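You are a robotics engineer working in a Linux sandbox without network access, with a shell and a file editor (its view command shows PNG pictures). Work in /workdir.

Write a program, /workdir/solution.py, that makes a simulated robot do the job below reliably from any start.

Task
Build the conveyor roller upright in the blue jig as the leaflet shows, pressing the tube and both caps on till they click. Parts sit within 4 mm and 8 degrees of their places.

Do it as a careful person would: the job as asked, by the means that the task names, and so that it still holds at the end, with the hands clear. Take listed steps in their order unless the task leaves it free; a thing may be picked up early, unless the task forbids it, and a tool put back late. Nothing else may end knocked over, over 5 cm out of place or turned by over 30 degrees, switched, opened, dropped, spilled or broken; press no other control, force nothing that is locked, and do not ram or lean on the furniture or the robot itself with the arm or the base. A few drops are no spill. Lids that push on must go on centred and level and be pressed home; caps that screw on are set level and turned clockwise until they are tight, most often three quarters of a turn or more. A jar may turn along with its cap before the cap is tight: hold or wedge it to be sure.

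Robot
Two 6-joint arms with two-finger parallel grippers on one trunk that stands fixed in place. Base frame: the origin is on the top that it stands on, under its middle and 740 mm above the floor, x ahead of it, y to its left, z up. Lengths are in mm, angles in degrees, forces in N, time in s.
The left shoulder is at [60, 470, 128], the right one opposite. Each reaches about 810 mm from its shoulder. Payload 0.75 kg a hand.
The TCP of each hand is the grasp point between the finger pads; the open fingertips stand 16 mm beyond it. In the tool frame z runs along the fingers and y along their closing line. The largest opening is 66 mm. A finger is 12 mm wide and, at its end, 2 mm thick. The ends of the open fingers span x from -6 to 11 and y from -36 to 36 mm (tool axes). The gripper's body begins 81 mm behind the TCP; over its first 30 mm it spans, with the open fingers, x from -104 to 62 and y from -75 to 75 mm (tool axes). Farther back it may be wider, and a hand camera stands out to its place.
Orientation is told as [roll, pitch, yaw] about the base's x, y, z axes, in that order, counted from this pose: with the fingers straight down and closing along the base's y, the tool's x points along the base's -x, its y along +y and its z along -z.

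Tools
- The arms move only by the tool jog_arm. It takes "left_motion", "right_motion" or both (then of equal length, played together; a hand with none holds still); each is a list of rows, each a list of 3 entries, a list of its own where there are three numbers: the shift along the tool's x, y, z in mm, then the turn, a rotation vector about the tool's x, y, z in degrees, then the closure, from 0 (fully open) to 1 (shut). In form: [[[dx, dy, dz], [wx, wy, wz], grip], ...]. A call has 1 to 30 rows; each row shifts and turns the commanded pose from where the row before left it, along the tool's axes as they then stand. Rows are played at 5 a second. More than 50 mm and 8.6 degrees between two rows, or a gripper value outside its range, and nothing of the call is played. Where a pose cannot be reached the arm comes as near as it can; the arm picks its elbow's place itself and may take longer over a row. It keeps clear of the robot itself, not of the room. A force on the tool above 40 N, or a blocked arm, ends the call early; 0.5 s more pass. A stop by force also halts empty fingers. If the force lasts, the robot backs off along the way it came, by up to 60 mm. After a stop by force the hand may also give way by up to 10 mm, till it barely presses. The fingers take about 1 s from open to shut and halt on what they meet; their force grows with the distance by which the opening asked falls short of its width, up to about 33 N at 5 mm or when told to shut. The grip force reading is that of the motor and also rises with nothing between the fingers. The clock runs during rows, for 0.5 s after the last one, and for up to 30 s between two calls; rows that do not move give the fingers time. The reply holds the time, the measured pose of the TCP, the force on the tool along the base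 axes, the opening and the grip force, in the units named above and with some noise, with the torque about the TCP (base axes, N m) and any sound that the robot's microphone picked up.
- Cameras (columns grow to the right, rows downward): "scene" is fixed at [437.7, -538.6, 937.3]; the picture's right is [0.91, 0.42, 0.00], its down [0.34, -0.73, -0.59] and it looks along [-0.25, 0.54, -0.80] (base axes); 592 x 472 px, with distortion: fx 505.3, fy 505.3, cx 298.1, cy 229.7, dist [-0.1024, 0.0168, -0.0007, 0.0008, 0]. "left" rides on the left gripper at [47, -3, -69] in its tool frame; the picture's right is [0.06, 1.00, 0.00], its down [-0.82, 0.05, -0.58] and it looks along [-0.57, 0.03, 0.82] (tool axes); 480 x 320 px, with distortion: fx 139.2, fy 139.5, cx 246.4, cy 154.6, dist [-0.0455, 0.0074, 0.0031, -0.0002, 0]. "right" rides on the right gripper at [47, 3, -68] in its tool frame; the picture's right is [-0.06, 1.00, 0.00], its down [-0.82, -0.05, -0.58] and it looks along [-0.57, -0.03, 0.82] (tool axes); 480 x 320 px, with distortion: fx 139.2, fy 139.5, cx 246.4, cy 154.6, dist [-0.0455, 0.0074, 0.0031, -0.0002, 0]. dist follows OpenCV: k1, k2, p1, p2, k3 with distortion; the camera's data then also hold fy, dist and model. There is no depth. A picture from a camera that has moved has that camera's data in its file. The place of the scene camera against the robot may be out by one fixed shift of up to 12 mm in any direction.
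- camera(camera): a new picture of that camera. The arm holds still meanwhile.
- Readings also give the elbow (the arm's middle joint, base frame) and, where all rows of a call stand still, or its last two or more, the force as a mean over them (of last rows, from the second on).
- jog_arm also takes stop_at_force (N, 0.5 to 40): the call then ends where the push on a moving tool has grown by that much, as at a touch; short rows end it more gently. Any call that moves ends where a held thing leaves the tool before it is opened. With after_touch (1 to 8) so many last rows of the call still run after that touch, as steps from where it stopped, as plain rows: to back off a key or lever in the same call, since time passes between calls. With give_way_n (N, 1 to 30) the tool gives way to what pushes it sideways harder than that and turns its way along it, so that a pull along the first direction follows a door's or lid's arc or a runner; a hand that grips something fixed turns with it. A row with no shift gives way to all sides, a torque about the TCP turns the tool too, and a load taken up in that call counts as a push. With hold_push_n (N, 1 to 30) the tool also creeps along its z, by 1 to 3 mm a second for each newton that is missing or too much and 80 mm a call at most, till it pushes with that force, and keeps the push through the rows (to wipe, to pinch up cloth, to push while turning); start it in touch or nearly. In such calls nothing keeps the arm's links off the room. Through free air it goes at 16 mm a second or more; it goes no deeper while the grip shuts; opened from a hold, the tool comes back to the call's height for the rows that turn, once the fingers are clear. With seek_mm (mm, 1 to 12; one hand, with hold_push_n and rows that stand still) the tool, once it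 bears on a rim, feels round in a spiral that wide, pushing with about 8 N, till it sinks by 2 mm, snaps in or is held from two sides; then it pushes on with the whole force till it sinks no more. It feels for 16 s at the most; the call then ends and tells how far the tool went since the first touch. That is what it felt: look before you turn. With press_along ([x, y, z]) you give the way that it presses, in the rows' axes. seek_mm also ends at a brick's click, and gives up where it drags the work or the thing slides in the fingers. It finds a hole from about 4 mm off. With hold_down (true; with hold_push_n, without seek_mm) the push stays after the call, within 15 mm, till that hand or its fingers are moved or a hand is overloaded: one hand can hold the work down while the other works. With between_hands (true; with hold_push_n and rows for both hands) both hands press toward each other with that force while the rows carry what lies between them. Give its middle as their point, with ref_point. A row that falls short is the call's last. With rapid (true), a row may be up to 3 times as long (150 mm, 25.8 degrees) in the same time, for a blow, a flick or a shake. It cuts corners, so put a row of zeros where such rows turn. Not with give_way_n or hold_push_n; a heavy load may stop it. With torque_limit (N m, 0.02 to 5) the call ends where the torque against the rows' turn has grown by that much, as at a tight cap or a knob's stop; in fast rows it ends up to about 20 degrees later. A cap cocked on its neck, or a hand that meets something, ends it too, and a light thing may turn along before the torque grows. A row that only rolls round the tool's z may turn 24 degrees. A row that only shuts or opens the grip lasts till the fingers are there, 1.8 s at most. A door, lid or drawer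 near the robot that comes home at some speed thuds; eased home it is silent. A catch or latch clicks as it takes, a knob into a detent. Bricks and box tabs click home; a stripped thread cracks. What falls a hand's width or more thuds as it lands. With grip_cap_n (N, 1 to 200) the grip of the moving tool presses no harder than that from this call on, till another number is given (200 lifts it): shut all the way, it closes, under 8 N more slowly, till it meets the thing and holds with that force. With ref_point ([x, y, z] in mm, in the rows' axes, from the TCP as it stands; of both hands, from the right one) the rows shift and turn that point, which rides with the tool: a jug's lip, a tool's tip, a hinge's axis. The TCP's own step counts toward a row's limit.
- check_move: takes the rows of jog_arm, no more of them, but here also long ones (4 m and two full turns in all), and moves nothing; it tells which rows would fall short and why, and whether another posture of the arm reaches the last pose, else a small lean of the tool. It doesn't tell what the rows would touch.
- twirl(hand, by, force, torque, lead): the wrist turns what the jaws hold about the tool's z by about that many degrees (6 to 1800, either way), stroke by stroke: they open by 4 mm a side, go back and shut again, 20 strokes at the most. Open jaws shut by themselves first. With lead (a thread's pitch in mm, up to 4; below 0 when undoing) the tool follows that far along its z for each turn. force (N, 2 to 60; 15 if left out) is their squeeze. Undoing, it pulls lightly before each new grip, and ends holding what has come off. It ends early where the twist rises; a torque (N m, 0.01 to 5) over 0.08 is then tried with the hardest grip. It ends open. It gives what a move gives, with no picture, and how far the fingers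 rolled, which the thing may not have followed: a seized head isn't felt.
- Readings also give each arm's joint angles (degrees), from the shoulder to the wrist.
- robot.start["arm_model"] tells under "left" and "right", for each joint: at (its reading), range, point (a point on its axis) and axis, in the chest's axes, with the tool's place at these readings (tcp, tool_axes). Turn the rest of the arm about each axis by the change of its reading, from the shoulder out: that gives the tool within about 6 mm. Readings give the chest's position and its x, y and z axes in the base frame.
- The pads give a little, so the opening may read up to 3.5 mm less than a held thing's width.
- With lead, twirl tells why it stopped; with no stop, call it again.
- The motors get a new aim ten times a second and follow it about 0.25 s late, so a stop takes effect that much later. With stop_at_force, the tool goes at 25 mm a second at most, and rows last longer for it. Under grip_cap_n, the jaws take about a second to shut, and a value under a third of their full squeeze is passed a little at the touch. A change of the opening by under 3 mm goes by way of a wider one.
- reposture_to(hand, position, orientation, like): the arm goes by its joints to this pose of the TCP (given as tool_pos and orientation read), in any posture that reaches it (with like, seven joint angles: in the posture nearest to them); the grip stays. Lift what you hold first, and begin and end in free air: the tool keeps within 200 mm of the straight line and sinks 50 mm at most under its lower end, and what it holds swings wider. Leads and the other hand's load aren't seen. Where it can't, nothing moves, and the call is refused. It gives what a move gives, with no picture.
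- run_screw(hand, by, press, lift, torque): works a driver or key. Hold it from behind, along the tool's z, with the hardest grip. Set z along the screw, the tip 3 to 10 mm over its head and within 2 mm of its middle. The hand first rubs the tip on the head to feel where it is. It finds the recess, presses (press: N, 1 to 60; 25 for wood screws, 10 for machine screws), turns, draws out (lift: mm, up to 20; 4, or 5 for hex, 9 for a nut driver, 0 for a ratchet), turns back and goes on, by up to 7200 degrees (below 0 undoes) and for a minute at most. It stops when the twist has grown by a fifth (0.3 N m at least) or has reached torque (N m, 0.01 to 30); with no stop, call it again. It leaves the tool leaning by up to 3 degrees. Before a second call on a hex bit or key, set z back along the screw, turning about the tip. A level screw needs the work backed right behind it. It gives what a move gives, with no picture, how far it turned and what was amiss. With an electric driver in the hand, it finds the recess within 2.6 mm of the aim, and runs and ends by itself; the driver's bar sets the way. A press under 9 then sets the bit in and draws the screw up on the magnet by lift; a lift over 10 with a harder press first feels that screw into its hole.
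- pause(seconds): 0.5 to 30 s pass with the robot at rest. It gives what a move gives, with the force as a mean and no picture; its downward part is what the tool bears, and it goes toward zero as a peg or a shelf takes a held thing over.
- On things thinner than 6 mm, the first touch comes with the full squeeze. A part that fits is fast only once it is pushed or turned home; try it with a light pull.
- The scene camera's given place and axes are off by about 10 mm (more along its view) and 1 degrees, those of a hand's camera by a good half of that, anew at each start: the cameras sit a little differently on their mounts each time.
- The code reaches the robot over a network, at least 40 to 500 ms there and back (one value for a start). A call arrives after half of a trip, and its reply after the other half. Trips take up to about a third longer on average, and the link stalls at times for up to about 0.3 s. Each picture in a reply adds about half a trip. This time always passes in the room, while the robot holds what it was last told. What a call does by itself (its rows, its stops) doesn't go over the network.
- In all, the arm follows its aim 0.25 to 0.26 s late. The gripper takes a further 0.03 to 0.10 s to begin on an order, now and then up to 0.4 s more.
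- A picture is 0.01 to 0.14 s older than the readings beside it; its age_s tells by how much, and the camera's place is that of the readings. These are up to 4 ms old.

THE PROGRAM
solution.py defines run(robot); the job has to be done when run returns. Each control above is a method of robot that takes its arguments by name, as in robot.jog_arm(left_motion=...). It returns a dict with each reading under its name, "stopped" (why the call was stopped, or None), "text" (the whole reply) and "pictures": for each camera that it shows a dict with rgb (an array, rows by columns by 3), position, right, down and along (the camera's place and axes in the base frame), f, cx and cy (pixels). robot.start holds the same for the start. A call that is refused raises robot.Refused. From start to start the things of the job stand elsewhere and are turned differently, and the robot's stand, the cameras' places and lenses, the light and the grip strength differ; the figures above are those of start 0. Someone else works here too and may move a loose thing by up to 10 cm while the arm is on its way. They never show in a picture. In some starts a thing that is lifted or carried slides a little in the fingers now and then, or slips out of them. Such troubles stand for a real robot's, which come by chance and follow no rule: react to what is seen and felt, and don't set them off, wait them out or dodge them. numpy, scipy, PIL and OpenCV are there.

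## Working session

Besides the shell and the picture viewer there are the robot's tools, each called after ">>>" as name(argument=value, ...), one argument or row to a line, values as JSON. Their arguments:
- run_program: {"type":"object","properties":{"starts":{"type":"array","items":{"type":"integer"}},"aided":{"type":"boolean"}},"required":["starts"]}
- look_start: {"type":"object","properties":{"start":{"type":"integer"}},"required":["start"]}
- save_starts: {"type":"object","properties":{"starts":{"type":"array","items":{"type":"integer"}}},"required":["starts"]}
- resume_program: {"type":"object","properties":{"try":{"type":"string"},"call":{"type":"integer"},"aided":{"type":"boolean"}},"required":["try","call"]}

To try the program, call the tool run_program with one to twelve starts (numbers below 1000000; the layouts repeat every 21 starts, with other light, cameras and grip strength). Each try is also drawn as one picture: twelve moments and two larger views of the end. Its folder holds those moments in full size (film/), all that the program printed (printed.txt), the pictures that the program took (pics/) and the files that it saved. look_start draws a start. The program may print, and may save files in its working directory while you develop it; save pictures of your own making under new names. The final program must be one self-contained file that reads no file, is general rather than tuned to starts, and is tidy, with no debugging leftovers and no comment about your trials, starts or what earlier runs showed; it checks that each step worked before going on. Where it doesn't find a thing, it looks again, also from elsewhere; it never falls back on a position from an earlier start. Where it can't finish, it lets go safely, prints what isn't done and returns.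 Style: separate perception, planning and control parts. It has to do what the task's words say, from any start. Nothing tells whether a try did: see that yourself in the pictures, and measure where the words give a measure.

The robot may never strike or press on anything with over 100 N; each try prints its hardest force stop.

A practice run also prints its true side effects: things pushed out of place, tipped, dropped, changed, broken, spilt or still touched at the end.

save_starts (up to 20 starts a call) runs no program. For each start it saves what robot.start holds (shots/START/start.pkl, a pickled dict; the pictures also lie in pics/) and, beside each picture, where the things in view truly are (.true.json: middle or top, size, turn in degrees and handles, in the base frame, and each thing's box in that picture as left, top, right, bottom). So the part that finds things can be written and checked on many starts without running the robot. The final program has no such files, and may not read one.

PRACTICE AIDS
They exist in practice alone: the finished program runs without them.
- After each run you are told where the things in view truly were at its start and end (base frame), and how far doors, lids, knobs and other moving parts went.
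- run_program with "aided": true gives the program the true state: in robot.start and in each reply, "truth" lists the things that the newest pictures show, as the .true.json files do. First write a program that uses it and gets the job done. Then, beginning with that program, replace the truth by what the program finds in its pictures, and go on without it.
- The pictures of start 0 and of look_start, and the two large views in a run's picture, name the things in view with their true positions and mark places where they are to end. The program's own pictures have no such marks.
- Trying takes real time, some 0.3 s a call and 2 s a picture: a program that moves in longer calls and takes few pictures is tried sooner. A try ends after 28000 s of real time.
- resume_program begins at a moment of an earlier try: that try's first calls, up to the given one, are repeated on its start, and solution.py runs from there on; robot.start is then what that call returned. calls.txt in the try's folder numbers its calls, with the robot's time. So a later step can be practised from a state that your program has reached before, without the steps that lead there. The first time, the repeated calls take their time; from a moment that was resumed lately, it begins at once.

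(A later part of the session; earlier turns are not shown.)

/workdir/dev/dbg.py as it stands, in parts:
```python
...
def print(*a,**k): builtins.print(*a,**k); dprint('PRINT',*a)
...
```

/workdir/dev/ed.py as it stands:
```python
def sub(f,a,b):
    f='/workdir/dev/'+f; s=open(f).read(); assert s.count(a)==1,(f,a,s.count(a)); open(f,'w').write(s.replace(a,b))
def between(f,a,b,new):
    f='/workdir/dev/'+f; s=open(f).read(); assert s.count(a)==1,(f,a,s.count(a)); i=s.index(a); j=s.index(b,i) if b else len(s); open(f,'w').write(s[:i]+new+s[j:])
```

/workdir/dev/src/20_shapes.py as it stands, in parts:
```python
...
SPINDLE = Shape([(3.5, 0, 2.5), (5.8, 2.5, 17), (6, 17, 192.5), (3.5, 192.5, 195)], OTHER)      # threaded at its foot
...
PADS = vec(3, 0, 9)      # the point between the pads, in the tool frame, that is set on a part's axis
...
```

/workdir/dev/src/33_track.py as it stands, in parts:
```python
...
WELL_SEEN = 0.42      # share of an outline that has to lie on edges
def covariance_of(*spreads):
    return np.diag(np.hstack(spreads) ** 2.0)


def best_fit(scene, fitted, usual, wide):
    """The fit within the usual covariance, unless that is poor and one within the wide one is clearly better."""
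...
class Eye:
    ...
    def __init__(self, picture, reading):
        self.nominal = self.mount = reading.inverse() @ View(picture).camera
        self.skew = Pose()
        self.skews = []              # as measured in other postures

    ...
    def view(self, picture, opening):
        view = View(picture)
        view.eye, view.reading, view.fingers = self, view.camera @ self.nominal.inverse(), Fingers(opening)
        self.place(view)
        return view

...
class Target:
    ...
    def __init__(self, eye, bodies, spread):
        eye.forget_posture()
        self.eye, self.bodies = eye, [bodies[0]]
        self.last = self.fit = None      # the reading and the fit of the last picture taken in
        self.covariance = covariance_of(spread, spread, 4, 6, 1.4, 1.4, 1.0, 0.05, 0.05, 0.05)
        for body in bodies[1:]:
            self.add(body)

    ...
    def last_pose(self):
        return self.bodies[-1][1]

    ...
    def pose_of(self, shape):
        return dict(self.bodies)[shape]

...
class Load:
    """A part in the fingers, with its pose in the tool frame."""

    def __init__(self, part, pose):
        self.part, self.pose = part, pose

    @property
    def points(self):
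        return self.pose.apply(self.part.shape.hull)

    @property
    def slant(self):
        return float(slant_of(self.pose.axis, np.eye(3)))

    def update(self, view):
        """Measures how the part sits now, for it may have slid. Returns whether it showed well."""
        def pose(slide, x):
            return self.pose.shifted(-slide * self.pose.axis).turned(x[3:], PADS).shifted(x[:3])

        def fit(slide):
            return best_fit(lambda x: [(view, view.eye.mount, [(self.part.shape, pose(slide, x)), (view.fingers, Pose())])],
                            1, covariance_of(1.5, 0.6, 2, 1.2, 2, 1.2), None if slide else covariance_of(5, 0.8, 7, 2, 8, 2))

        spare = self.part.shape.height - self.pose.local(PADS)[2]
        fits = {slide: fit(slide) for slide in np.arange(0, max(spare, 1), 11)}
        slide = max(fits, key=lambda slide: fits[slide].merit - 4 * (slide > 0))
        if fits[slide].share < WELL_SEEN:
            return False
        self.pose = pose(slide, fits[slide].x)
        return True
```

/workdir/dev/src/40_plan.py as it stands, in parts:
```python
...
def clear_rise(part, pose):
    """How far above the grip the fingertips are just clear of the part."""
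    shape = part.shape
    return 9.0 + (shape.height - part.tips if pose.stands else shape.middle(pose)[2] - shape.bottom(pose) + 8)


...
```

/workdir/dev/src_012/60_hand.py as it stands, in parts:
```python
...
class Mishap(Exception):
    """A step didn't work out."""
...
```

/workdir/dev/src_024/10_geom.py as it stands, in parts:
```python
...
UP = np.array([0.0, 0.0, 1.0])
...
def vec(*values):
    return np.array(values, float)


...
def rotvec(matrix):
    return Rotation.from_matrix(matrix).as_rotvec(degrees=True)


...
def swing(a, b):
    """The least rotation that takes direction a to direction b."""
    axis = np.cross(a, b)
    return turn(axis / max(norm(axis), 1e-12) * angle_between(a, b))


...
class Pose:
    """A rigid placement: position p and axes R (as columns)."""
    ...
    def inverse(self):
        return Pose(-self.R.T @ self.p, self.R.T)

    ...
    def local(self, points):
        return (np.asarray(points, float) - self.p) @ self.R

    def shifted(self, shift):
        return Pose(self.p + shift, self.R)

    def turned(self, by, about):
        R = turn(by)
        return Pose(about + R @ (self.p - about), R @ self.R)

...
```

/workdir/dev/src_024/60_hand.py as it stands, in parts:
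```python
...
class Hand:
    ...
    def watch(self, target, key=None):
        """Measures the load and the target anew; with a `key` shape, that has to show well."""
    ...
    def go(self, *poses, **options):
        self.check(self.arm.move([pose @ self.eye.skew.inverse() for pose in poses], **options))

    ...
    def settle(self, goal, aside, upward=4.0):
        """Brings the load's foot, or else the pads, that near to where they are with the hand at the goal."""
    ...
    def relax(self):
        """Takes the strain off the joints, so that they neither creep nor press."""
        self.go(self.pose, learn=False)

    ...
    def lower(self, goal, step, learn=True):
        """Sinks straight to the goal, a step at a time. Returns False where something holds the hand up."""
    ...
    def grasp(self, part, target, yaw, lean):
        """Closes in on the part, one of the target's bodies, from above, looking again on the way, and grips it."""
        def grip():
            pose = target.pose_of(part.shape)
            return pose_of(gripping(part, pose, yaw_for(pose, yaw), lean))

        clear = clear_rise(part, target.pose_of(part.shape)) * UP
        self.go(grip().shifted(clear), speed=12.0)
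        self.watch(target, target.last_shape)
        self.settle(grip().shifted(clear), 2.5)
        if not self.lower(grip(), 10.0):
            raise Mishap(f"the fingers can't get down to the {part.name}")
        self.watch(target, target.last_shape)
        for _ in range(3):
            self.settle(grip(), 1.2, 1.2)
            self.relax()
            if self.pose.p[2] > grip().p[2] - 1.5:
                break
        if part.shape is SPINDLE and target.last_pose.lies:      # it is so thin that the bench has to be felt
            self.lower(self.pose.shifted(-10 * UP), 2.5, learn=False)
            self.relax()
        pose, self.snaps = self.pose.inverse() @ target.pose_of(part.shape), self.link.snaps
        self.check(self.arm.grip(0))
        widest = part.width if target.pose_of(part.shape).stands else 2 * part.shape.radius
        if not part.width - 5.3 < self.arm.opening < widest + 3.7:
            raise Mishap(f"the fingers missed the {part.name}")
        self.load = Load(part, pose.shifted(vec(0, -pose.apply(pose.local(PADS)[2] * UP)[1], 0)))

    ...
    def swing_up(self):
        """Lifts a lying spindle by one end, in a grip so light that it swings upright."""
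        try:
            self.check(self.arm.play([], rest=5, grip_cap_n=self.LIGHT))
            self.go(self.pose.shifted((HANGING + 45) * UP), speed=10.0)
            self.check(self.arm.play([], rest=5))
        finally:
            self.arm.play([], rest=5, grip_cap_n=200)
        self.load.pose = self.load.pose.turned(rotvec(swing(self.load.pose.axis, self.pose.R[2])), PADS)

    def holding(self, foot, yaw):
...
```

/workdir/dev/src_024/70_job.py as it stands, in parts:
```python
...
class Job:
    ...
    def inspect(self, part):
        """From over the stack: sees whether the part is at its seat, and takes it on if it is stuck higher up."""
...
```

```bash
cd /workdir/dev; cat src/70_job.py; cat dbg.py drop.py d_five.py d_all.py d_sp.py
```

```text
# ---------------------------------------------------------------------------------------------
# The job
# ---------------------------------------------------------------------------------------------

SIDES = {"left": -1, "right": 1}                     # the way that each arm swings toward the middle
LOOKOUTS = ((290, 0), (290, 40), (290, 80))          # distance from the shoulder, and bearing toward the middle
MORE_LOOKOUTS = ((400, 60), (400, 30), (400, 0), (240, -30))
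LOOKOUT_HEIGHT = 330.0


class Attempts:
    """What has been tried in vain on one part."""

    def __init__(self):
        self.stances = []            # in which it couldn't be gripped, put on or seen
        self.mirages = []            # places where it seemed to be, and wasn't
        self.deliveries = 0          # in its present grip
        self.disturbed = False       # whether it may have fallen over since it was last seen closely


class Job:
    STEPS = 30      # allowed for each part; three do when all goes well

    def __init__(self, robot):
        self.link, self.cell = Link(robot), Cell()
        self.hands = {side: Hand(self.link, side) for side in SIDES}
        self.side = "left"           # the hand at work; the other one is parked
        self.pictures = []           # of the survey, as Colours
        self.stack = None            # the stack as a Target, while the hand is at it
        self.jigs = {}               # side: where that arm last measured the jig
        self.move = None
        self.tried = Attempts()
        self.unheard = 0             # latches that were given up on

    @property
    def hand(self):
        return self.hands[self.side]

    @property
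    def open_latches(self):
        return sum(part.clicks for part in self.cell.mounted) - self.link.snaps + self.link.pops - self.unheard

    # Getting about

    def lookout(self, side, radius=290, bearing=0):
        return self.hands[side].arm.kin.stance(vec(radius, SIDES[side] * bearing, LOOKOUT_HEIGHT, 0, 0))

    def planner(self, side, slack=1.0):
        other = next(s for s in SIDES if s != side)
        kin = self.hands[other].arm.kin
        elbow, wrist, tool = kin.links(kin.joints(pose_of(self.lookout(other))))
        rods = [(kin.shoulder, elbow, 35), (elbow, wrist, 35), (wrist, tool.p - 90 * tool.axis, 100)]
        return Planner(side, self.hands[side].arm.kin, self.hands[side].eye.skew, rods, self.cell, slack)

    def planners(self, slack=1.0):
        return [self.planner(side, slack) for side in SIDES]

    def travel(self, goal):
        hand, self.stack = self.hand, None
        bodies = self.cell.surroundings() + self.cell.stack()
        legs = self.planner(self.side).route(stance_of(hand.pose), goal, hand.arm.opening, bodies, hand.bulk)
        if legs is None:
            raise Mishap("there is no clear way")
        hand.follow(legs)

    def park(self):
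        if norm(self.hand.pose.p - self.lookout(self.side)[:3]) > 25:
            self.travel(self.lookout(self.side))

    def switch_to(self, side):
        if side != self.side:
            self.park()
            self.side = side

    def back_off(self):
        """After a mishap: lets go of what is on the stack already, and goes straight up."""
        hand = self.hand
        if hand.load and self.stack and hand.is_through(self.stack, hand.load.part.gates[0]):
            return hand.let_go(OVER_STACK)
        hand.relax()
        if not hand.load:
            hand.open(MAX_OPENING)
        lowest = hand.pose.apply(hand.bulk)[:, 2].min() if hand.load else hand.pose.p[2] - 16
        room = self.planner(self.side).headroom(stance_of(hand.pose), hand.arm.opening, hand.bulk)
        hand.rise(np.clip(OVER_STACK - 16 - lowest, 0, room))

    # Finding things

    def scene_view(self):
        return View(self.link.picture("scene"))

    def tour(self, side, lookouts):
        """Takes a picture from each of the lookouts, which are above everything on the bench, and parks the hand."""
        hand, views = self.hands[side], []
        for lookout in lookouts + (None,):
            ends = hand.arm.kin.polar(np.array([stance_of(hand.pose), self.lookout(side, *lookout or ())]))
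            hand.follow([hand.arm.kin.stance(np.linspace(*ends, 30))])
            if lookout:
                views.append(hand.look())
        return views

    def survey(self):
        views, cell = [], self.cell
        for hand in self.hands.values():
            hand.open(MAX_OPENING)
        for lookouts in (LOOKOUTS, MORE_LOOKOUTS):
            for side in SIDES:
                views += self.tour(side, lookouts)
            calibrated = [hand.eye.calibrate([v for v in views if v.eye is hand.eye]) for hand in self.hands.values()]
            self.pictures = [colours_of(view) for view in views + [self.scene_view()]]
            found = spot_all(self.pictures)
            if all(calibrated) and len(found) > len(PARTS):
                break
        if JIG not in found:
            raise Mishap("the blue jig wasn't found")
        cell.jig, cell.holder = found[JIG], found.get(HOLDER)
        cell.loose = {part: found[part.shape] for part in PARTS if part.shape in found}
        if cell.holder:
            cell.loose[PARTS[0]] = cell.holder.shifted(HOLDER_FLOOR * UP)
        leaflet, likeness = spot_leaflet(self.pictures)
        cell.leaflet = leaflet if likeness > SURE else None

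    def on_bench(self, places):
        around = places[:, None] + circle(45, 0, 8)[0]
        return np.max([p.at(p.pixels(around), BENCH) for p in self.pictures], 0).mean(1) > 0.8

    def views_all_round(self):
        yield [self.hand.look()]
        self.park()
        yield [self.scene_view()] + self.tour(self.side, LOOKOUTS)
        for lookouts in (LOOKOUTS, MORE_LOOKOUTS):
            for side in SIDES:
                if (side, lookouts) != (self.side, LOOKOUTS):
                    yield self.tour(side, lookouts)

    def search(self, part):
        """Looks for a part whose place isn't known: on the bench from ever more places, and then on the stack."""
        cell, sightings = self.cell, []
        hiders = cell.stack() + [(part.shape, cell.jig.shifted(part.seat * UP))]
        for views in self.views_all_round():
            for view in views:
                sightings += spot_lost(colours_of(view, hiders + cell.surroundings()), part.shape,
                                       cell.surroundings() + cell.stack(), self.tried.mirages)
            best = agreed(sightings)
            if best and best.score > PLAIN ** 3:
                break
        if best and best.score > SURE ** 3:
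            cell.loose[part], self.tried.disturbed = best.pose, True
        else:
            self.tried.mirages.clear()
            self.look_over_stack(part)

    def examine(self, part):
        """Takes two close looks at a part that may have fallen over, to see how it rests."""
        cell, tried, pictures = self.cell, self.tried, []
        place = part.shape.middle(cell.loose[part]) * vec(1, 1, 0)
        options = {planner.side: planner.viewpoints(part, place, tried.stances) for planner in self.planners()}
        side = min(options, key=lambda side: options[side][1])
        stances, cost = options[side]
        tried.stances.append(stances[0])
        if np.isfinite(cost):
            self.switch_to(side)
            self.hand.open(MAX_OPENING)
            for stance in stances:
                self.travel(stance)
                pictures.append(colours_of(self.hand.look(), cell.stack()))
        pose = pictures and recognise(pictures, part.shape, place)
        if not pose:
            self.lose(part)
        tried.stances.pop()
        cell.loose[part], tried.disturbed = part.shape.grounded(pose), False

    def lose(self, part):
        self.tried.mirages.append(part.shape.middle(self.cell.loose.pop(part)))
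        raise Mishap(f"the {part.name} isn't where it seemed to be")

    def notice_moves(self, picture, parts, sought):
        """Follows those of the standing parts that someone has moved. Returns whether there were any."""
        cell, moved = self.cell, False
        for part in parts:
            pose = cell.loose[part]
            if part.shape is not SPINDLE and pose.stands and not spot_near(picture, part.shape, standing(), pose.p, 25):
                sighting = spot_near(picture, part.shape, standing(), pose.p, 140, cell.surroundings(part) + cell.stack())
                if sighting and (part is sought or sighting.score > 0.65):
                    cell.loose[part], moved = sighting.pose, True
        return moved

    def find_again(self, part, expected):
        """From above where the part is expected: the target to grasp, or None if things have been moved."""
        cell, middle = self.cell, part.shape.middle(expected)
        picture = colours_of(self.hand.look(), cell.stack())
        if part.shape is SPINDLE and expected.stands:
            sighting = spot_near(picture, HOLDER, standing(range(0, 180, 10)), middle, 30)
            holder = sighting.pose if sighting else cell.holder
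            bodies = [(HOLDER, holder), (SPINDLE, holder.shifted(HOLDER_FLOOR * UP))]
        else:
            sighting = spot_near(picture, part.shape, [part.shape.resting(expected.R)], middle, 30)
            bodies = [(part.shape, sighting.pose if sighting else expected)]
        target = Target(self.hand.eye, bodies, 4 if sighting else 8)
        found = target.update(picture.view, key=part.shape)
        if found:
            cell.loose[part] = target.last_pose.shifted(-target.bodies[0][0].bottom(target.base) * UP)
        if self.notice_moves(picture, [other for other in cell.loose if other is not part or not found], part):
            return None
        if not found:
            del cell.loose[part]
            raise Mishap(f"the {part.name} isn't where it was")
        return target

    # Handling a part

    def fetch(self, part):
        tried = self.tried
        moves = (next_move(self.planners(slack), part, self.on_bench, tried.stances) for slack in (1.0, 0.2))
        self.move = move = next(filter(None, moves), None)
        if move is None:
            del self.cell.loose[part]
            raise Mishap(f"the {part.name} can't be reached")
        self.switch_to(move.side)
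        hand = self.hand
        hand.open(wide_for(part))
        tried.stances.append(move.stance)
        self.travel(raised(move.stance, hover_rise(part, move.pose)))
        target = self.find_again(part, move.pose)
        if target:
            hand.grasp(part, target, *move.stance[3:])
        tried.stances.pop()
        if hand.load:
            tried.deliveries, tried.mirages = 0, []
            hand.lift()

    def put_down(self, part):
        """Sets the load on the bench, so that it can best be taken on from there."""
        hand, options = self.hand, []
        planner, slants, along = self.planner(self.side, slack=0.5), vec(hand.load.slant), hand.load.pose.local(PADS)[2]
        for rest in rests_for(self.planners(), part, hand.pose.p, self.on_bench):
            (stance,), (cost,) = planner.holds(part, rest.pose, slants, along, self.tried.stances)
            options.append((cost + rest.onward, stance))
        cost, stance = min(options, key=lambda option: option[0], default=(np.inf, None))
        if not np.isfinite(cost):
            raise Mishap(f"there is no place to put the {part.name} down")
        self.tried.stances.append(stance)
        self.travel(raised(stance, 40))
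        hand.load.update(hand.look())
        self.cell.loose[part], self.tried.disturbed = hand.set_down(), True
        self.tried.stances.pop()

    def visit_stack(self, stance):
        """Goes to a stance over the jig and begins to measure the stack afresh."""
        self.travel(stance)
        known = self.jigs.get(self.side)
        self.stack = Target(self.hand.eye, self.cell.stack(known), 4 if known else 7)

    def deliver(self, part):
        hand, tried = self.hand, self.tried
        self.cell.loose.pop(part, None)
        if not self.move.direct:
            return self.put_down(part)
        (yaw,), (cost,) = self.planner(self.side, slack=0).mounts(part, [hand.load.slant], tried.stances)
        tried.deliveries += 1
        if part.shape is not SPINDLE and (tried.deliveries > 3 or not np.isfinite(cost)):
            return self.put_down(part)
        if not np.isfinite(cost):
            raise Mishap(f"the {part.name} can't be put on as it is held")
        foot = self.jigs.get(self.side, self.cell.jig).p + (part.entry + APPROACH + 4) * UP
        tried.stances.append(stance_of(hand.holding(foot, yaw)))
        self.visit_stack(stance_of(hand.holding(foot + peep_shift(part, yaw, hand.load.slant), yaw)))
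        hand.watch(self.stack, part.gates[0])
        hand.peep(self.stack, yaw)
        self.jigs[self.side] = self.stack.base
        self.put_on(yaw)

    def put_on(self, yaw):
        self.hand.thread(self.stack, yaw)
        self.hand.push_home(self.stack)
        self.hand.let_go(OVER_STACK)

    def look_over_stack(self, part):
        """Takes an empty hand over the stack, in a stance in which it could press the part."""
        leans = SLANTS[MOUNTABLE]
        options = [(cost, planner.side, yaw, lean) for planner in self.planners()
                   for lean, yaw, cost in zip(leans, *planner.mounts(part, leans, self.tried.stances))]
        _, side, yaw, lean = min(options)
        self.switch_to(side)
        stance = gripping(part, self.jigs.get(side, self.cell.jig), yaw, lean)
        stance[2] = OVER_STACK + 8
        self.tried.stances.append(stance)
        self.hand.open(wide_for(part))
        self.visit_stack(stance)

    def inspect(self, part):
        """From over the stack: sees whether the part is at its seat, and takes it on if it is stuck higher up."""
        hand, stack, self.stack = self.hand, self.stack, None
        stack.add((part.shape, stack.base.shifted((part.seat + 2) * UP)), lean=1.0, rise=6)
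        view = hand.watch(stack, part.shape)
        if not shows_colour(view, part.shape, stack.last_pose):
            raise Mishap(f"the {part.name} isn't on the stack")
        if part.shape is PULLEY or stack.last_pose.p[2] - stack.base.p[2] - part.seat < 8:
            self.cell.mounted.append(part)
            return
        print(f"The {part.name} isn't at its seat; taking it further down.")
        yaw, lean = stance_of(hand.pose)[3:]
        try:
            hand.grasp(part, stack, yaw, lean)
        finally:
            stack.remove_last()
            self.stack = stack
        self.put_on(yaw)

    def press_again(self, part):
        print(f"A latch is open; pressing the {part.name} again.")
        self.look_over_stack(part)
        hand, stack = self.hand, self.stack
        hand.watch(stack, stack.last_shape)
        hand.grasp(part, stack, *stance_of(hand.pose)[3:])
        hand.push_home(stack)
        hand.let_go(OVER_STACK)

    # The order of things

    def advance(self, part):
        """Takes the next step toward getting the part to its seat."""
        if self.hand.load:
            self.deliver(part)
        elif part in self.cell.loose and self.tried.disturbed:
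            self.examine(part)
        elif part in self.cell.loose:
            self.fetch(part)
        elif self.stack:
            self.inspect(part)
        else:
            self.search(part)

    def attempt(self, step, part):
        try:
            step(part)
        except Mishap as mishap:
            print(f"Trying again: {mishap}.")
            self.safely(self.back_off)

    def mount(self, part):
        """Gets the part to its seat, and then presses till every latch so far has been heard to hold."""
        self.tried, snaps = Attempts(), self.link.snaps
        for _ in range(self.STEPS):
            if part not in self.cell.mounted:
                self.attempt(self.advance, part)
        if part not in self.cell.mounted:
            raise Mishap(f"the {part.name} couldn't be mounted")
        self.tried, pressed = Attempts(), []
        while self.open_latches > 0 and len(pressed) < 6:
            silent = part.clicks and self.link.snaps == snaps and len(pressed) < 3
            pressed.append(part if silent else min((p for p in self.cell.mounted if p.clicks), key=pressed.count))
            self.attempt(self.press_again, pressed[-1])
        self.unheard += self.open_latches

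    @staticmethod
    def safely(step, *arguments):
        try:
            step(*arguments)
        except Mishap as mishap:
            print(f"Going on, though {mishap}.")

    def build(self):
        try:
            self.survey()
            for part in PARTS:
                self.mount(part)
        except Mishap as mishap:
            left = [part.name for part in PARTS if part not in self.cell.mounted]
            print(f"Giving up, as {mishap}. Not mounted: {', '.join(left)}.")
        else:
            print("The roller is built" + (", but not every latch was heard to hold." if self.unheard > 0 else "."))
        if self.hand.load:
            self.safely(self.put_down, self.hand.load.part)
        if self.cell.jig:
            self.safely(self.park)


def run(robot):
    Job(robot).build()


# ======================= debug instrumentation (not part of the program) =======================
import pickle, builtins, time as _time, traceback, sys as _sys
from PIL import Image, ImageDraw
np.set_printoptions(precision=1, suppress=True, linewidth=220)
_dbg=open('debug.txt','w'); LOG=[]; TRUTH={}; _N=[0]; _T0=_time.time(); _JOB=[]; _FITS=[]
def dprint(*a,**k): builtins.print(*a,**k,file=_dbg,flush=True)
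def print(*a,**k): builtins.print(*a,**k); dprint('PRINT',*a)
KEY=dict(zip(PARTS,('steel','black','roller','yellow','red')))
def _truth(r):
    for t in r.get('truth') or []: TRUTH[t['name'].split()[0]]=t
def _tr(part):
    t=TRUTH.get(KEY[part]); return t and (t['centre'],t['tilt'])
class _Robot:
    def __init__(s,r): s._r=r; s.start=r.start; s.Refused=r.Refused; s.calls=0; _truth(r.start)
    def __getattr__(s,n):
        def call(**k):
            r=getattr(s._r,n)(**k); s.calls+=1; _truth(r)
            if n=='camera': _N[0]+=1; LOG.append(('pic',_N[0],k['camera'],r))
            if r.get('stopped') and 'left the tool' in r['stopped']: dprint('   !!SLIP at',r['left_tool_pos'],r['right_tool_pos'])
            if r.get('stopped') or r.get('heard'): dprint('   !!',n,'call',s.calls,'t',r.get('time'),'stopped',r.get('stopped'),'heard',r.get('heard'))
            ex={a:b for a,b in r.items() if not a.startswith(('left_','right_','chest','left joints','right joints')) and a not in('text','truth','pictures','time','stopped','heard','taken')}
            ex.pop('stops so far',0)
            if ex and not r.get('stopped'): dprint('   !!extra',n,ex)
            return r
        return call
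def _overlay(fit,name,z=3):
    view=fit.scene(fit.x)[0][0]; tr=[t for t in fit.traces(range(fit.fitted)) if t.picture==0]; box=(140,0,350,230)
    im=Image.fromarray((255*(view.rgb/255.)**.7).astype(np.uint8)).crop(box); im=im.resize((int(im.width*z),int(im.height*z)),Image.BICUBIC); d=ImageDraw.Draw(im)
    for t in tr:
        for u,v in (t.pixels+.5-box[:2])*z: d.ellipse([u-.6,v-.6,u+.6,v+.6],fill=[(255,0,255),(0,255,255),(255,255,0),(255,128,0),(255,0,0),(0,255,0)][t.body%6])
    im.save(f'ov_{_N[0]:03d}_{name}.jpg',quality=88)
def _wrap(cls,name,before=None,after=None):
    f=getattr(cls,name)
    def g(self,*a,**k):
        c=before(self,*a,**k) if before else None
        r=f(self,*a,**k)
        if after: after(self,r,c,*a,**k)
        return r
    setattr(cls,name,g)
def _fa(s,r,c,*a,**k):
    _FITS.append(r); who=[_sys._getframe(i).f_locals.get('self') for i in (2,3)]
    if len(_FITS)<3 and not any(f.name=='recognise' for f in traceback.extract_stack()): _overlay(r,''.join(type(w).__name__[0] for w in who if w)+str(len(_FITS)))
_wrap(Fit,'solve',after=_fa)
def _tb(s,view,load=None,key=None):
    _FITS.clear(); LOG.append(('target',_N[0],pickle.dumps(dict(bodies=[(_SN[sh],p.p,p.R) for sh,p in s.bodies],cov=s.covariance,last=s.last and (s.last.p,s.last.R),skew=s.eye.skew.R,mount=(s.eye.mount.p,s.eye.mount.R),nominal=(s.eye.nominal.p,s.eye.nominal.R),opening=view.fingers.half*2,load=load and (load.part.name,load.pose.p,load.pose.R),key=key and _SN[key]))))
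_SN={globals()[n]:n for n in 'JIG HOLDER SPINDLE PULLEY TUBE BEARING_CAP SPINDLE_CAP'.split()}
def _ta(s,r,c,view,load=None,key=None):
    if any(f.name=='recognise' for f in traceback.extract_stack()):
        if r and s.fit.share>.5: dprint(f'      hyp pic{_N[0]} merit {s.fit.merit:.0f} share {s.fit.share:.2f}',s.bodies[0][0].middle(s.base),s.base.axis)
        return
    for f in _FITS: dprint(f'  pic{_N[0]} target',r,'d',f.x[:3],'yaw %.1f'%f.x[3],'dskew',f.x[4:7],'own',f.x[10:],'sup',(100*f.support).astype(int),f.shown,'skew',rotvec(s.eye.skew.R),'base',s.base.p)
_wrap(Target,'update',_tb,_ta)
def _lb(s,view):
    _FITS.clear(); LOG.append(('load',_N[0],(s.part.name,s.pose.p,s.pose.R,view.eye.mount.p,view.eye.mount.R,view.fingers.half*2)))
def _la(s,r,c,view):
    dprint(f'  pic{_N[0]} load',r,*[(f.x,int(100*f.support[0]),int(f.shown[0])) for f in _FITS[:2]],[round(float(f.merit)) for f in _FITS],'H',s.pose.p,'slant %.1f'%s.slant,'truth',_tr(s.part))
_wrap(Load,'update',_lb,_la)
_wrap(Eye,'calibrate',after=lambda s,r,c,v:dprint('mount',s.mount.p,rotvec(s.nominal.R.T@s.mount.R),_FITS[-1].support))
def _ga(s,r,c,*poses,**k):
    g=poses[-1]; p=s.pose; who=_sys._getframe(2).f_code.co_name
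    dprint(f'      {who} t{s.arm.reply["time"]} c{s.link.robot.calls} p',p.p,'err',p.p-g.p,rotvec(p.R@g.R.T),'F',np.array(s.arm.reply[s.arm.side+'_contact_force']),'w',s.arm.opening,*(('foot',(p@s.load.pose).p) if s.load else ()))
_wrap(Hand,'go',after=_ga)
def _mb(s,*a,**k): return s.kin.joints(s.pose),s.kin.joints(s.sent),s.reply['time']
_wrap(Arm,'move',_mb,lambda s,r,c,goals,*a,**k:LOG.append(('move',s.side,c,s.kin.joints(goals[-1]),s.kin.joints(s.sent),s.kin.joints(s.pose),s.reply['time'],k,r,s.friction.middle)))
def _pa(s,r,c,poses,*a,**k):
    if _sys._getframe(2).f_code.co_name=='push_home': dprint(f'      press c{s.link.robot.calls} p',s.pose.p,'F',np.array(s.reply[s.side+'_contact_force']),'w',s.opening)
_wrap(Arm,'play',after=_pa)
_wrap(Arm,'grip',after=lambda s,r,c,o:dprint('   grip',o,'->',s.opening,s.reply[s.side+'_grip_force']))
for _n in ('grasp','peep','enter','feel_in','push_home','let_go','set_down','swing_up'):
    if hasattr(Hand,_n): _wrap(Hand,_n,before=lambda s,*a,_n=_n,**k:dprint(' -',_n,s.load and _tr(s.load.part)))
for _n in ('fetch','deliver','inspect','search','put_down','look_over_stack','press_again','examine'):
    if hasattr(Job,_n): _wrap(Job,_n,before=lambda s,part,*a,_n=_n,**k:dprint('==',_n,part.name,s.side,'real %.0f'%(_time.time()-_T0),'truth',_tr(part)))
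_nm=next_move
def next_move(planners,part,*a):
    cell=planners[0].cell; m=_nm(planners,part,*a); dprint('  plan',m and (m.side,round(float(m.cost),1),m.stance,m.direct),'pose',cell.loose[part].p,cell.loose[part].axis); return m
def _sa(s,r,c):
    c=s.cell; dprint('survey jig',c.jig.p,'leaflet',c.leaflet and (c.leaflet.p,round(float(azimuth(c.leaflet.R[:,0])))),'skews',[rotvec(h.eye.skew.R) for h in s.hands.values()])
    for p,q in c.loose.items(): dprint('   ',p.name,q.p,_tr(p))
_wrap(Job,'survey',after=_sa)
_run=run
def run(robot):
    try: _run(_Robot(robot))
    except Exception as e: dprint(traceback.format_exc()); builtins.print('CRASH',repr(e))
    finally:
        dprint('END real %.0f cpu %.0f'%(_time.time()-_T0,_time.process_time())); pickle.dump(LOG,open('log.pkl','wb'))


# ---- deliberate drops (practice only)
import zlib
_deliver=Job.deliver
def _drop(s,part):
    if _DROPS.get(part.name,0)>0:
        _DROPS[part.name]-=1
        rng=np.random.default_rng(zlib.crc32((part.name+str(s.link.start['right_joint angles'])+str(s.link.start['pictures']['scene']['position'])).encode()))
        hand=s.hand; st=stance_of(hand.pose); pl=s.planner(s.side); s.cell.loose.pop(part,None)
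        for _ in range(200):
            g=st+np.r_[rng.uniform(-90,90,2),rng.uniform(30,140),rng.uniform(-40,40),0]; g[4]=hand.load.slant+rng.choice([-1,1])*rng.uniform(25,60)
            if pl.cost(g[None],66,s.cell.surroundings()+s.cell.stack())<30 and s.on_bench(vec(*g[:2],0)[None])[0]: break
        else: return _deliver(s,part)
        s.travel(g); dprint('   !!DROP at',g); hand.arm.grip(66); hand.arm.play([],rest=10); hand.check(None) if 0 else None
        hand.load=None; raise Mishap('dropped on purpose')
    return _deliver(s,part)
Job.deliver=_drop

_DROPS={'spindle':1,'pulley':1,'tube':1,'yellow cap':1,'red cap':1}

_DROPS={'pulley':1,'tube':1,'yellow cap':1,'red cap':1}

_DROPS={'spindle':1}
_mount=Job.mount
def _m(s,part):
    if part.shape is SPINDLE: _mount(s,part)
Job.mount=_m
```

```bash
cd /workdir/dev; cat ed.py; cat t19.py; python - <<'EOF'
from ed import *
import inspect
print(inspect.signature(sub), inspect.signature(between))
EOF
```

```text
def sub(f,a,b):
    f='/workdir/dev/'+f; s=open(f).read(); assert s.count(a)==1,(f,a,s.count(a)); open(f,'w').write(s.replace(a,b))
def between(f,a,b,new):
    f='/workdir/dev/'+f; s=open(f).read(); assert s.count(a)==1,(f,a,s.count(a)); i=s.index(a); j=s.index(b,i) if b else len(s); open(f,'w').write(s[:i]+new+s[j:])
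from rp import *
def loads(run):
    log=pickle.load(open(f'/workdir/runs/{run}/log.pkl','rb')); pics={e[1]:e for e in log if e[0]=='pic'}
    for e in log:
        if e[0]=='load':
            _,n,cam,r=pics[e[1]]; name,p,R,mp,mR,op=e[2]
            view=View(r['pictures'][cam]); view.eye=Eye.__new__(Eye); view.eye.mount=Pose(mp,mR); view.fingers=Fingers(op)
            yield n,Load(next(q for q in PARTS if q.name==name),Pose(p,R)),view,r
if __name__=='__main__':
  for run in sys.argv[1:]:
    k=0
    for n,load,view,r in loads(run):
        if load.part.name not in('spindle','tube'): continue
        k+=1
        if k>7: continue
        FITS.clear(); p=load.pose.p; t=time.time(); ok=load.update(view)
        print(run,n,load.part.name,ok,p,'->',load.pose.p,[round(float(f.merit)) for f in FITS],'%.1fs'%(time.time()-t))
(f, a, b) (f, a, b, new)
```

```bash
cd /workdir/dev; python - <<'EOF'
from ed import *
between('src/60_hand.py','''        clear = clear_rise(part, target.pose_of(part.shape)) * UP''','''        pose, self.snaps = self.pose.inverse()''','''        thin = part.shape is SPINDLE and target.last_pose.lies      # it shows poorly, and the bench has to be felt
        clear, key = clear_rise(part, target.pose_of(part.shape)) * UP, None if thin else target.last_shape
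        self.go(grip().shifted(clear), speed=12.0)
        self.watch(target, key)
        self.settle(grip().shifted(clear), 2.5)
        if not self.lower(grip(), 10.0) and not thin:
            raise Mishap(f"the fingers can't get down to the {part.name}")
        self.watch(target, key)
        for _ in range(3):
            self.settle(grip(), 1.2, 1.2)
            self.relax()
            if self.pose.p[2] > grip().p[2] - 1.5:
                break
        if thin:
            self.lower(self.pose.shifted(-12 * UP), 2.5, learn=False)
            self.relax()
''')
sub('src/60_hand.py','''        self.load.pose = self.load.pose.turned(rotvec(swing(self.load.pose.axis, self.pose.R[2])), PADS)
''','''        hanging = self.load.pose.turned(rotvec(swing(self.load.pose.axis, self.pose.R[2])), PADS)
        self.load.pose = hanging.shifted(Load.SLIDE * hanging.axis)      # slides are looked for downward only
''')
between('src/33_track.py','''    """A part in the fingers, with its pose in the tool frame."""''','''    def __init__(self, part, pose):''','''    """A part in the fingers, with its pose in the tool frame."""

    SLIDE = 11.0       # mm between the guesses at how far it has slid
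    SWIVEL = 15.0      # degrees between the guesses at how far it has turned between the pads

''')
between('src/33_track.py','''        """Measures how the part sits now, for it may have slid. Returns whether it showed well."""''',None,'''        """Measures how the part sits now, for it may have slid or swivelled. Returns whether it showed well."""
        def measure(slide, swivelled):
            def pose(x):
                return self.pose.shifted(-slide * self.pose.axis).turned(x[3:] + vec(0, swivelled, 0), PADS).shifted(x[:3])

            fit = best_fit(lambda x: [(view, view.eye.mount, [(self.part.shape, pose(x)), (view.fingers, Pose())])], 1,
                           covariance_of(1.5, 0.6, 2, 1.2, 2, 1.2), None if slide else covariance_of(5, 0.8, 7, 2, 8, 2))
            return fit.merit - 4 * bool(slide or swivelled), fit.share, pose(fit.x)

        spare = self.part.shape.height - self.pose.local(PADS)[2]
        options = [measure(slide, 0) for slide in np.arange(0, max(spare, 1), self.SLIDE)]
        if max(share for _, share, _ in options) < WELL_SEEN:
            options = [measure(0, way * k * self.SWIVEL) for way in (-1, 1) for k in range(1, 5)]
        _, share, pose = max(options, key=lambda option: option[0])
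        if share >= WELL_SEEN:
            self.pose = pose
        return share >= WELL_SEEN
''')
EOF
./mk.sh dbg.py; cat rp.py; grep -l "load False" ../runs/*/debug.txt | tail -20
```

```text
2239 ../solution.py
# replay helpers for logged target updates
from off import *
import off
G=vars(off)
def states(run):
    log=pickle.load(open(f'/workdir/runs/{run}/log.pkl','rb')); pics={e[1]:e for e in log if e[0]=='pic'}
    for e in log:
        if e[0]=='target':
            _,n,cam,r=pics[e[1]]; yield n,pickle.loads(e[2]),r['pictures'][cam],r
def build(st,pic):
    eye=Eye.__new__(Eye); eye.nominal=Pose(*st['nominal']); eye.mount=Pose(*st['mount']); eye.skew=Pose(R=st['skew']); eye.skews=[]
    t=Target.__new__(Target); t.eye=eye; t.bodies=[(G[n],Pose(p,R)) for n,p,R in st['bodies']]; t.covariance=st['cov']; t.last=st['last'] and Pose(*st['last'])
    load=st['load'] and Load(next(p for p in PARTS if p.name==st['load'][0]),Pose(*st['load'][1:]))
    return t,eye.view(pic,st['opening']),load,st['key'] and G[st['key']]
FITS=[]
_s=Fit.solve
def solve(self,*a,**k):
    r=_s(self,*a,**k); FITS.append(r); return r
Fit.solve=solve
def keypoint(t,view,key):
    shape=key or t.bodies[-1][0]
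    return (view.reading@t.eye.skew).local(t.top_of(shape))
def draw(fit,box=(140,0,350,230),z=3):
    view=fit.scene(fit.x)[0][0]; tr=[t for t in fit.traces(range(fit.fitted)) if t.picture==0]
    im=Image.fromarray((255*(view.rgb/255.)**.7).astype(np.uint8)).crop(box); im=im.resize((int(im.width*z),int(im.height*z)),Image.BICUBIC); d=ImageDraw.Draw(im)
    for t in tr:
        for u,v in (t.pixels+.5-box[:2])*z: d.ellipse([u-.6,v-.6,u+.6,v+.6],fill=[(255,0,255),(0,255,255),(255,255,0),(255,128,0),(255,0,0),(0,255,0)][t.body%6])
    return np.array(im)
../runs/024_start1/debug.txt
```

```bash
cd /workdir/dev; grep -n "load False" ../runs/02*/debug.txt | cut -c1-260; grep -n "PRINT" ../runs/022*/debug.txt ../runs/023*/debug.txt ../runs/024*/debug.txt | cut -c1-200 | head -120
```

```text
../runs/024_start1/debug.txt:171:  pic28 load False (array([ 0.1, -0.1,  0.5, -0.7,  0.1, -0.1]), 26, 79) (array([-0.6,  0.2,  0.4, -0. , -4.5, -0.1]), 36, 76) [-11, -3, -12, -14] H [-28.8   0.4 175.9] slant -9.9 truth ([464.0, 236.0, 166.0], 10)
../runs/024_start1/debug.txt:176:  pic29 load False (array([-0.2, -0.5,  0.5,  0.4, -0.5,  0.1]), 41, 80) (array([ 0.3,  0.2,  0.8, -0.6,  7. , -0.1]), 41, 87) [0, 0, -2, -9] H [-28.8   0.4 175.9] slant -9.9 truth ([250.0, 171.0, 183.0], 10)
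../runs/024_start1/debug.txt:184:  pic30 load False (array([-0. ,  0.1,  0.8, -0.6,  0.2, -0.1]), 36, 79) (array([ 1.2, -0.1, -6.6,  1.3,  7.6,  0.2]), 33, 90) [-3, -8, -10, -13] H [-28.8   0.4 175.9] slant -9.9 truth ([269.0, 195.0, 182.0], 11)
../runs/024_start1/debug.txt:192:  pic31 load False (array([-1.5, -0.1, -1.2,  0.1,  1.1,  0. ]), 30, 82) (array([-5.1,  0.1, -9.4,  2.2, 14.2,  0.1]), 39, 98) [-9, -7, -5, -11] H [-28.8   0.4 175.9] slant -9.9 truth ([224.0, 169.0, 183.0], 10)
../runs/024_start1/debug.txt:200:  pic32 load False (array([ 0.5, -0.3,  0.1, -0.1,  1.1,  0. ]), 39, 81) (array([-0.5, -0.3,  0.5,  1.9,  9.4,  0.3]), 42, 91) [-1, 0, -1, -10] H [-28.8   0.4 175.9] slant -9.9 truth ([266.0, 220.0, 183.0], 12)
../runs/024_start1/debug.txt:208:  pic33 load False (array([ 0.5, -0.2,  0.4, -0.4,  1.5, -0. ]), 30, 81) (array([ 2.8,  0.5,  2.6, -1.9,  8.9, -0.4]), 41, 90) [-8, -2, -8, -11] H [-28.8   0.4 175.9] slant -9.9 truth ([204.0, 186.0, 179.0], 11)
../runs/024_start1/debug.txt:218:  pic35 load False (array([ 0.8,  0.1, -0.1, -0.2,  1.6, -0.1]), 36, 82) (array([ 0.8,  0.6,  3.3,  0. ,  9.4, -0.2]), 44, 92) [-4, 2, -5, -2] H [-27.4  -1.7 174.2] slant -9.0 truth ([262.0, 171.0, 173.0], 11)
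../runs/024_start1/debug.txt:492:  pic73 load False (array([ 0.3, -0.2, -1. , -0.2, -0.1, -0.1]), 27, 129) (array([ 1.3,  0.1, -1.4,  0.5,  5.6,  0.1]), 30, 153) [-17, -15] H [ 6.1 -3.9 47.2] slant -5.9 truth ([263.0, 163.0, 248.0], 64)
../runs/024_start1/debug.txt:498:  pic74 load False (array([-2.3,  0.3, -2.9,  0.2, -1.5,  0. ]), 34, 131) (array([-2.3,  0.2, -3.4,  0.4, -2.4,  0.2]), 30, 126) [-13, -12] H [ 6.1 -3.9 47.2] slant -5.9 truth ([274.0, 186.0, 258.0], 63)
../runs/024_start1/debug.txt:504:  pic75 load False (array([ 2.4, -0. , -0.3,  0.1,  0.4,  0.1]), 22, 127) (array([-0.9,  0.6, -2.3,  0.7,  8.6,  0.5]), 27, 171) [-24, -23] H [ 6.1 -3.9 47.2] slant -5.9 truth ([233.0, 156.0, 257.0], 63)
../runs/024_start1/debug.txt:513:  pic76 load False (array([ 0.1,  0.1, -1.3, -0.1, -1.3,  0. ]), 21, 124) (array([ 2.7,  0. , -6.3, -0.8, -1.8, -0.1]), 28, 122) [-23, -15] H [ 6.1 -3.9 47.2] slant -5.9 truth ([227.0, 370.0, 63.0], 63)
../runs/024_start1/debug.txt:674:  pic97 load False (array([ 1.1, -0.3,  0.1, -0.6, -1.7, -0. ]), 40, 118) (array([ 1.2, -0.3,  0.1, -0.7, -1.7, -0. ]), 38, 118) [-1, -2, -13] H [ 2.7 -0.1 88.5] slant -0.1 truth ([87.0, 80.0, 95.0], 1)
../runs/022_start10/debug.txt:102:PRINT Trying again: the camera doesn't show what was expected.
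../runs/022_start10/debug.txt:142:PRINT Trying again: the fingers missed the pulley.
../runs/022_start10/debug.txt:171:PRINT Trying again: dropped on purpose.
../runs/022_start10/debug.txt:193:PRINT Trying again: the pulley isn't where it was.
../runs/022_start10/debug.txt:325:PRINT Trying again: dropped on purpose.
../runs/022_start10/debug.txt:479:PRINT Trying again: dropped on purpose.
../runs/022_start10/debug.txt:557:PRINT Trying again: the fingers can't get down to the yellow cap.
../runs/022_start10/debug.txt:623:PRINT Trying again: the yellow cap isn't where it was.
../runs/022_start10/debug.txt:710:PRINT Trying again: the fingers can't get down to the yellow cap.
../runs/022_start10/debug.txt:756:PRINT Trying again: the fingers can't get down to the yellow cap.
../runs/022_start10/debug.txt:803:PRINT Trying again: the fingers can't get down to the yellow cap.
../runs/022_start10/debug.txt:839:PRINT Trying again: the yellow cap isn't where it was.
../runs/022_start10/debug.txt:913:PRINT Trying again: the yellow cap isn't where it was.
../runs/022_start10/debug.txt:986:PRINT Trying again: the yellow cap isn't where it was.
../runs/022_start10/debug.txt:1060:PRINT Trying again: the yellow cap isn't where it was.
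../runs/022_start10/debug.txt:1147:PRINT Trying again: the fingers can't get down to the yellow cap.
../runs/022_start10/debug.txt:1194:PRINT Trying again: the fingers can't get down to the yellow cap.
../runs/022_start10/debug.txt:1243:PRINT Trying again: the fingers can't get down to the yellow cap.
../runs/022_start10/debug.txt:1289:PRINT Trying again: the fingers can't get down to the yellow cap.
../runs/022_start10/debug.txt:1336:PRINT Trying again: the fingers can't get down to the yellow cap.
../runs/022_start10/debug.txt:1340:PRINT Giving up, as the yellow cap couldn't be mounted. Not mounted: yellow cap, red cap.
../runs/022_start12/debug.txt:30:PRINT Trying again: the fingers can't get down to the spindle.
../runs/022_start12/debug.txt:129:PRINT Trying again: dropped on purpose.
../runs/022_start12/debug.txt:174:PRINT Trying again: the pulley can't be reached.
../runs/022_start12/debug.txt:213:PRINT Trying again: the pulley can't be reached.
../runs/022_start12/debug.txt:251:PRINT Trying again: the pulley can't be reached.
../runs/022_start12/debug.txt:290:PRINT Trying again: the pulley can't be reached.
../runs/022_start12/debug.txt:329:PRINT Trying again: the pulley can't be reached.
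../runs/022_start12/debug.txt:367:PRINT Trying again: the pulley can't be reached.
../runs/022_start12/debug.txt:405:PRINT Trying again: the pulley can't be reached.
../runs/022_start12/debug.txt:444:PRINT Trying again: the pulley can't be reached.
../runs/022_start12/debug.txt:483:PRINT Trying again: the pulley can't be reached.
../runs/022_start12/debug.txt:488:PRINT Giving up, as the pulley couldn't be mounted. Not mounted: pulley, tube, yellow cap, red cap.
../runs/022_start3/debug.txt:109:PRINT Trying again: dropped on purpose.
../runs/022_start3/debug.txt:199:PRINT Trying again: the camera doesn't show what was expected.
../runs/022_start3/debug.txt:206:PRINT Trying again: the camera doesn't show what was expected.
../runs/022_start3/debug.txt:213:PRINT Trying again: the camera doesn't show what was expected.
../runs/022_start3/debug.txt:218:PRINT Trying again: there is no place to put the pulley down.
../runs/022_start3/debug.txt:223:PRINT Trying again: there is no place to put the pulley down.
../runs/022_start3/debug.txt:228:PRINT Trying again: there is no place to put the pulley down.
../runs/022_start3/debug.txt:233:PRINT Trying again: there is no place to put the pulley down.
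../runs/022_start3/debug.txt:238:PRINT Trying again: there is no place to put the pulley down.
../runs/022_start3/debug.txt:243:PRINT Trying again: there is no place to put the pulley down.
../runs/022_start3/debug.txt:248:PRINT Trying again: there is no place to put the pulley down.
../runs/022_start3/debug.txt:253:PRINT Trying again: there is no place to put the pulley down.
../runs/022_start3/debug.txt:258:PRINT Trying again: there is no place to put the pulley down.
../runs/022_start3/debug.txt:263:PRINT Trying again: there is no place to put the pulley down.
../runs/022_start3/debug.txt:268:PRINT Trying again: there is no place to put the pulley down.
../runs/022_start3/debug.txt:273:PRINT Trying again: there is no place to put the pulley down.
../runs/022_start3/debug.txt:278:PRINT Trying again: there is no place to put the pulley down.
../runs/022_start3/debug.txt:283:PRINT Trying again: there is no place to put the pulley down.
../runs/022_start3/debug.txt:288:PRINT Trying again: there is no place to put the pulley down.
../runs/022_start3/debug.txt:293:PRINT Trying again: there is no place to put the pulley down.
../runs/022_start3/debug.txt:298:PRINT Trying again: there is no place to put the pulley down.
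../runs/022_start3/debug.txt:303:PRINT Trying again: there is no place to put the pulley down.
../runs/022_start3/debug.txt:308:PRINT Trying again: there is no place to put the pulley down.
../runs/022_start3/debug.txt:313:PRINT Trying again: there is no place to put the pulley down.
../runs/022_start3/debug.txt:318:PRINT Trying again: there is no place to put the pulley down.
../runs/022_start3/debug.txt:323:PRINT Trying again: there is no place to put the pulley down.
../runs/022_start3/debug.txt:326:PRINT Giving up, as the pulley couldn't be mounted. Not mounted: pulley, tube, yellow cap, red cap.
../runs/022_start3/debug.txt:328:PRINT Going on, though there is no place to put the pulley down.
../runs/022_start3/debug.txt:329:PRINT Going on, though there is no clear way.
../runs/022_start4/debug.txt:105:PRINT Trying again: dropped on purpose.
../runs/022_start4/debug.txt:181:PRINT Trying again: the fingers can't get down to the pulley.
../runs/022_start4/debug.txt:355:PRINT Trying again: the fingers can't get down to the pulley.
../runs/022_start4/debug.txt:466:PRINT Trying again: the fingers can't get down to the pulley.
../runs/022_start4/debug.txt:644:PRINT Trying again: the fingers missed the pulley.
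../runs/022_start4/debug.txt:680:PRINT Trying again: the pulley isn't where it was.
../runs/022_start4/debug.txt:690:PRINT Trying again: the pulley isn't where it was.
../runs/022_start4/debug.txt:843:PRINT Trying again: the fingers can't get down to the pulley.
../runs/022_start4/debug.txt:953:PRINT Trying again: the fingers can't get down to the pulley.
../runs/022_start4/debug.txt:990:PRINT Giving up, as the pulley couldn't be mounted. Not mounted: pulley, tube, yellow cap, red cap.
../runs/023_start1/debug.txt:57:PRINT Trying again: dropped on purpose.
../runs/023_start1/debug.txt:102:PRINT Trying again: the fingers can't get down to the spindle.
../runs/023_start1/debug.txt:125:PRINT Trying again: the camera doesn't show what was expected.
../runs/023_start1/debug.txt:146:PRINT Trying again: the fingers can't get down to the spindle.
../runs/023_start1/debug.txt:168:PRINT Trying again: the camera doesn't show what was expected.
../runs/023_start1/debug.txt:195:PRINT Trying again: the fingers missed the spindle.
../runs/023_start1/debug.txt:215:PRINT Trying again: the fingers can't get down to the spindle.
../runs/023_start1/debug.txt:236:PRINT Trying again: the fingers can't get down to the spindle.
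../runs/023_start1/debug.txt:296:PRINT The roller is built.
../runs/023_start10/debug.txt:50:PRINT Trying again: there is no clear way.
../runs/023_start10/debug.txt:92:PRINT The roller is built.
../runs/023_start3/debug.txt:52:PRINT Trying again: dropped on purpose.
../runs/023_start3/debug.txt:94:PRINT Trying again: the fingers missed the spindle.
../runs/023_start3/debug.txt:121:PRINT Trying again: the fingers missed the spindle.
../runs/023_start3/debug.txt:147:PRINT Trying again: the fingers missed the spindle.
../runs/023_start3/debug.txt:172:PRINT Trying again: the fingers missed the spindle.
../runs/023_start3/debug.txt:194:PRINT Trying again: the camera doesn't show what was expected.
../runs/023_start3/debug.txt:220:PRINT Trying again: the fingers missed the spindle.
../runs/023_start3/debug.txt:245:PRINT Trying again: the fingers missed the spindle.
../runs/023_start3/debug.txt:270:PRINT Trying again: the fingers missed the spindle.
../runs/023_start3/debug.txt:291:PRINT Trying again: the fingers can't get down to the spindle.
../runs/023_start3/debug.txt:317:PRINT Trying again: the fingers missed the spindle.
../runs/023_start3/debug.txt:343:PRINT Trying again: the fingers missed the spindle.
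../runs/023_start3/debug.txt:368:PRINT Trying again: the fingers missed the spindle.
../runs/023_start3/debug.txt:390:PRINT Trying again: the fingers missed the spindle.
../runs/023_start3/debug.txt:409:PRINT Trying again: the fingers can't get down to the spindle.
../runs/023_start3/debug.txt:433:PRINT Trying again: the fingers missed the spindle.
../runs/023_start3/debug.txt:508:PRINT The roller is built.
../runs/024_start1/debug.txt:54:PRINT Trying again: dropped on purpose.
../runs/024_start1/debug.txt:100:PRINT Trying again: the camera doesn't show what was expected.
../runs/024_start1/debug.txt:118:PRINT Trying again: the fingers can't get down to the spindle.
../runs/024_start1/debug.txt:137:PRINT Trying again: the fingers can't get down to the spindle.
../runs/024_start1/debug.txt:177:PRINT Trying again: the spindle doesn't show in the fingers.
../runs/024_start1/debug.txt:185:PRINT Trying again: the spindle doesn't show in the fingers.
../runs/024_start1/debug.txt:193:PRINT Trying again: the spindle doesn't show in the fingers.
../runs/024_start1/debug.txt:201:PRINT Trying again: the spindle doesn't show in the fingers.
../runs/024_start1/debug.txt:209:PRINT Trying again: the spindle doesn't show in the fingers.
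../runs/024_start1/debug.txt:219:PRINT Trying again: the spindle doesn't show in the fingers.
../runs/024_start1/debug.txt:264:PRINT Trying again: the camera doesn't show what was expected.
../runs/024_start1/debug.txt:309:PRINT Trying again: the fingers can't get down to the spindle.
../runs/024_start1/debug.txt:406:PRINT Trying again: dropped on purpose.
../runs/024_start1/debug.txt:493:PRINT Trying again: the pulley doesn't show in the fingers.
../runs/024_start1/debug.txt:499:PRINT Trying again: the pulley doesn't show in the fingers.
../runs/024_start1/debug.txt:505:PRINT Trying again: the pulley doesn't show in the fingers.
../runs/024_start1/debug.txt:679:PRINT Trying again: dropped on purpose.
../runs/024_start1/debug.txt:702:PRINT Trying again: the camera doesn't show what was expected.
../runs/024_start1/debug.txt:709:PRINT Trying again: the tube can't be reached.
../runs/024_start1/debug.txt:820:PRINT Trying again: the fingers missed the yellow cap.
```

```bash
cd /workdir/dev; python - <<'EOF'
from ed import *
between('src/33_track.py','''        options = [measure(slide, 0) for slide''',None,'''        slides = [(slide, 0) for slide in np.arange(0, max(spare, 1), self.SLIDE)]
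        swivels = [(0, k * self.SWIVEL) for k in (-4, -3, -2, -1, 1, 2, 3, 4)]
        for guesses, least in ((slides, WELL_SEEN), (swivels, 1.3 * WELL_SEEN)):
            _, share, pose = max((measure(*guess) for guess in guesses), key=lambda option: option[0])
            if share >= least:
                self.pose = pose
                return True
        return False
''')
sub('src/33_track.py','fit.merit - 4 * bool(slide or swivelled)','fit.merit - 4 * (slide > 0)')
EOF
./mk.sh dbg.py; python t19.py 021_start2 | head -8; cp -r src src_025
```

```text
2240 ../solution.py
021_start2 11 spindle True [  4.36  -1.05 150.28] -> [  1.64  -0.12 149.64] [48, 18, 21, 16, 13] 0.9s
021_start2 12 spindle True [  1.3   -0.14 149.71] -> [  1.83  -0.06 151.22] [43, 20, 21, 13, 9] 0.9s
021_start2 13 spindle True [  0.97  -0.13 151.27] -> [  1.4   -0.12 151.32] [43, 18, 19, 21, 4] 0.9s
021_start2 27 tube True [10.72  0.1  89.11] -> [10.21 -0.01 88.86] [73, 5] 0.2s
021_start2 28 tube True [10.21 -0.01 88.86] -> [10.09 -0.02 88.69] [58, 7] 0.2s
021_start2 29 tube True [10.09 -0.02 88.69] -> [10.11 -0.01 88.65] [60, 8] 0.2s
021_start2 30 tube True [10.11 -0.01 88.65] -> [10.16 -0.04 88.59] [62, 6] 0.2s
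```

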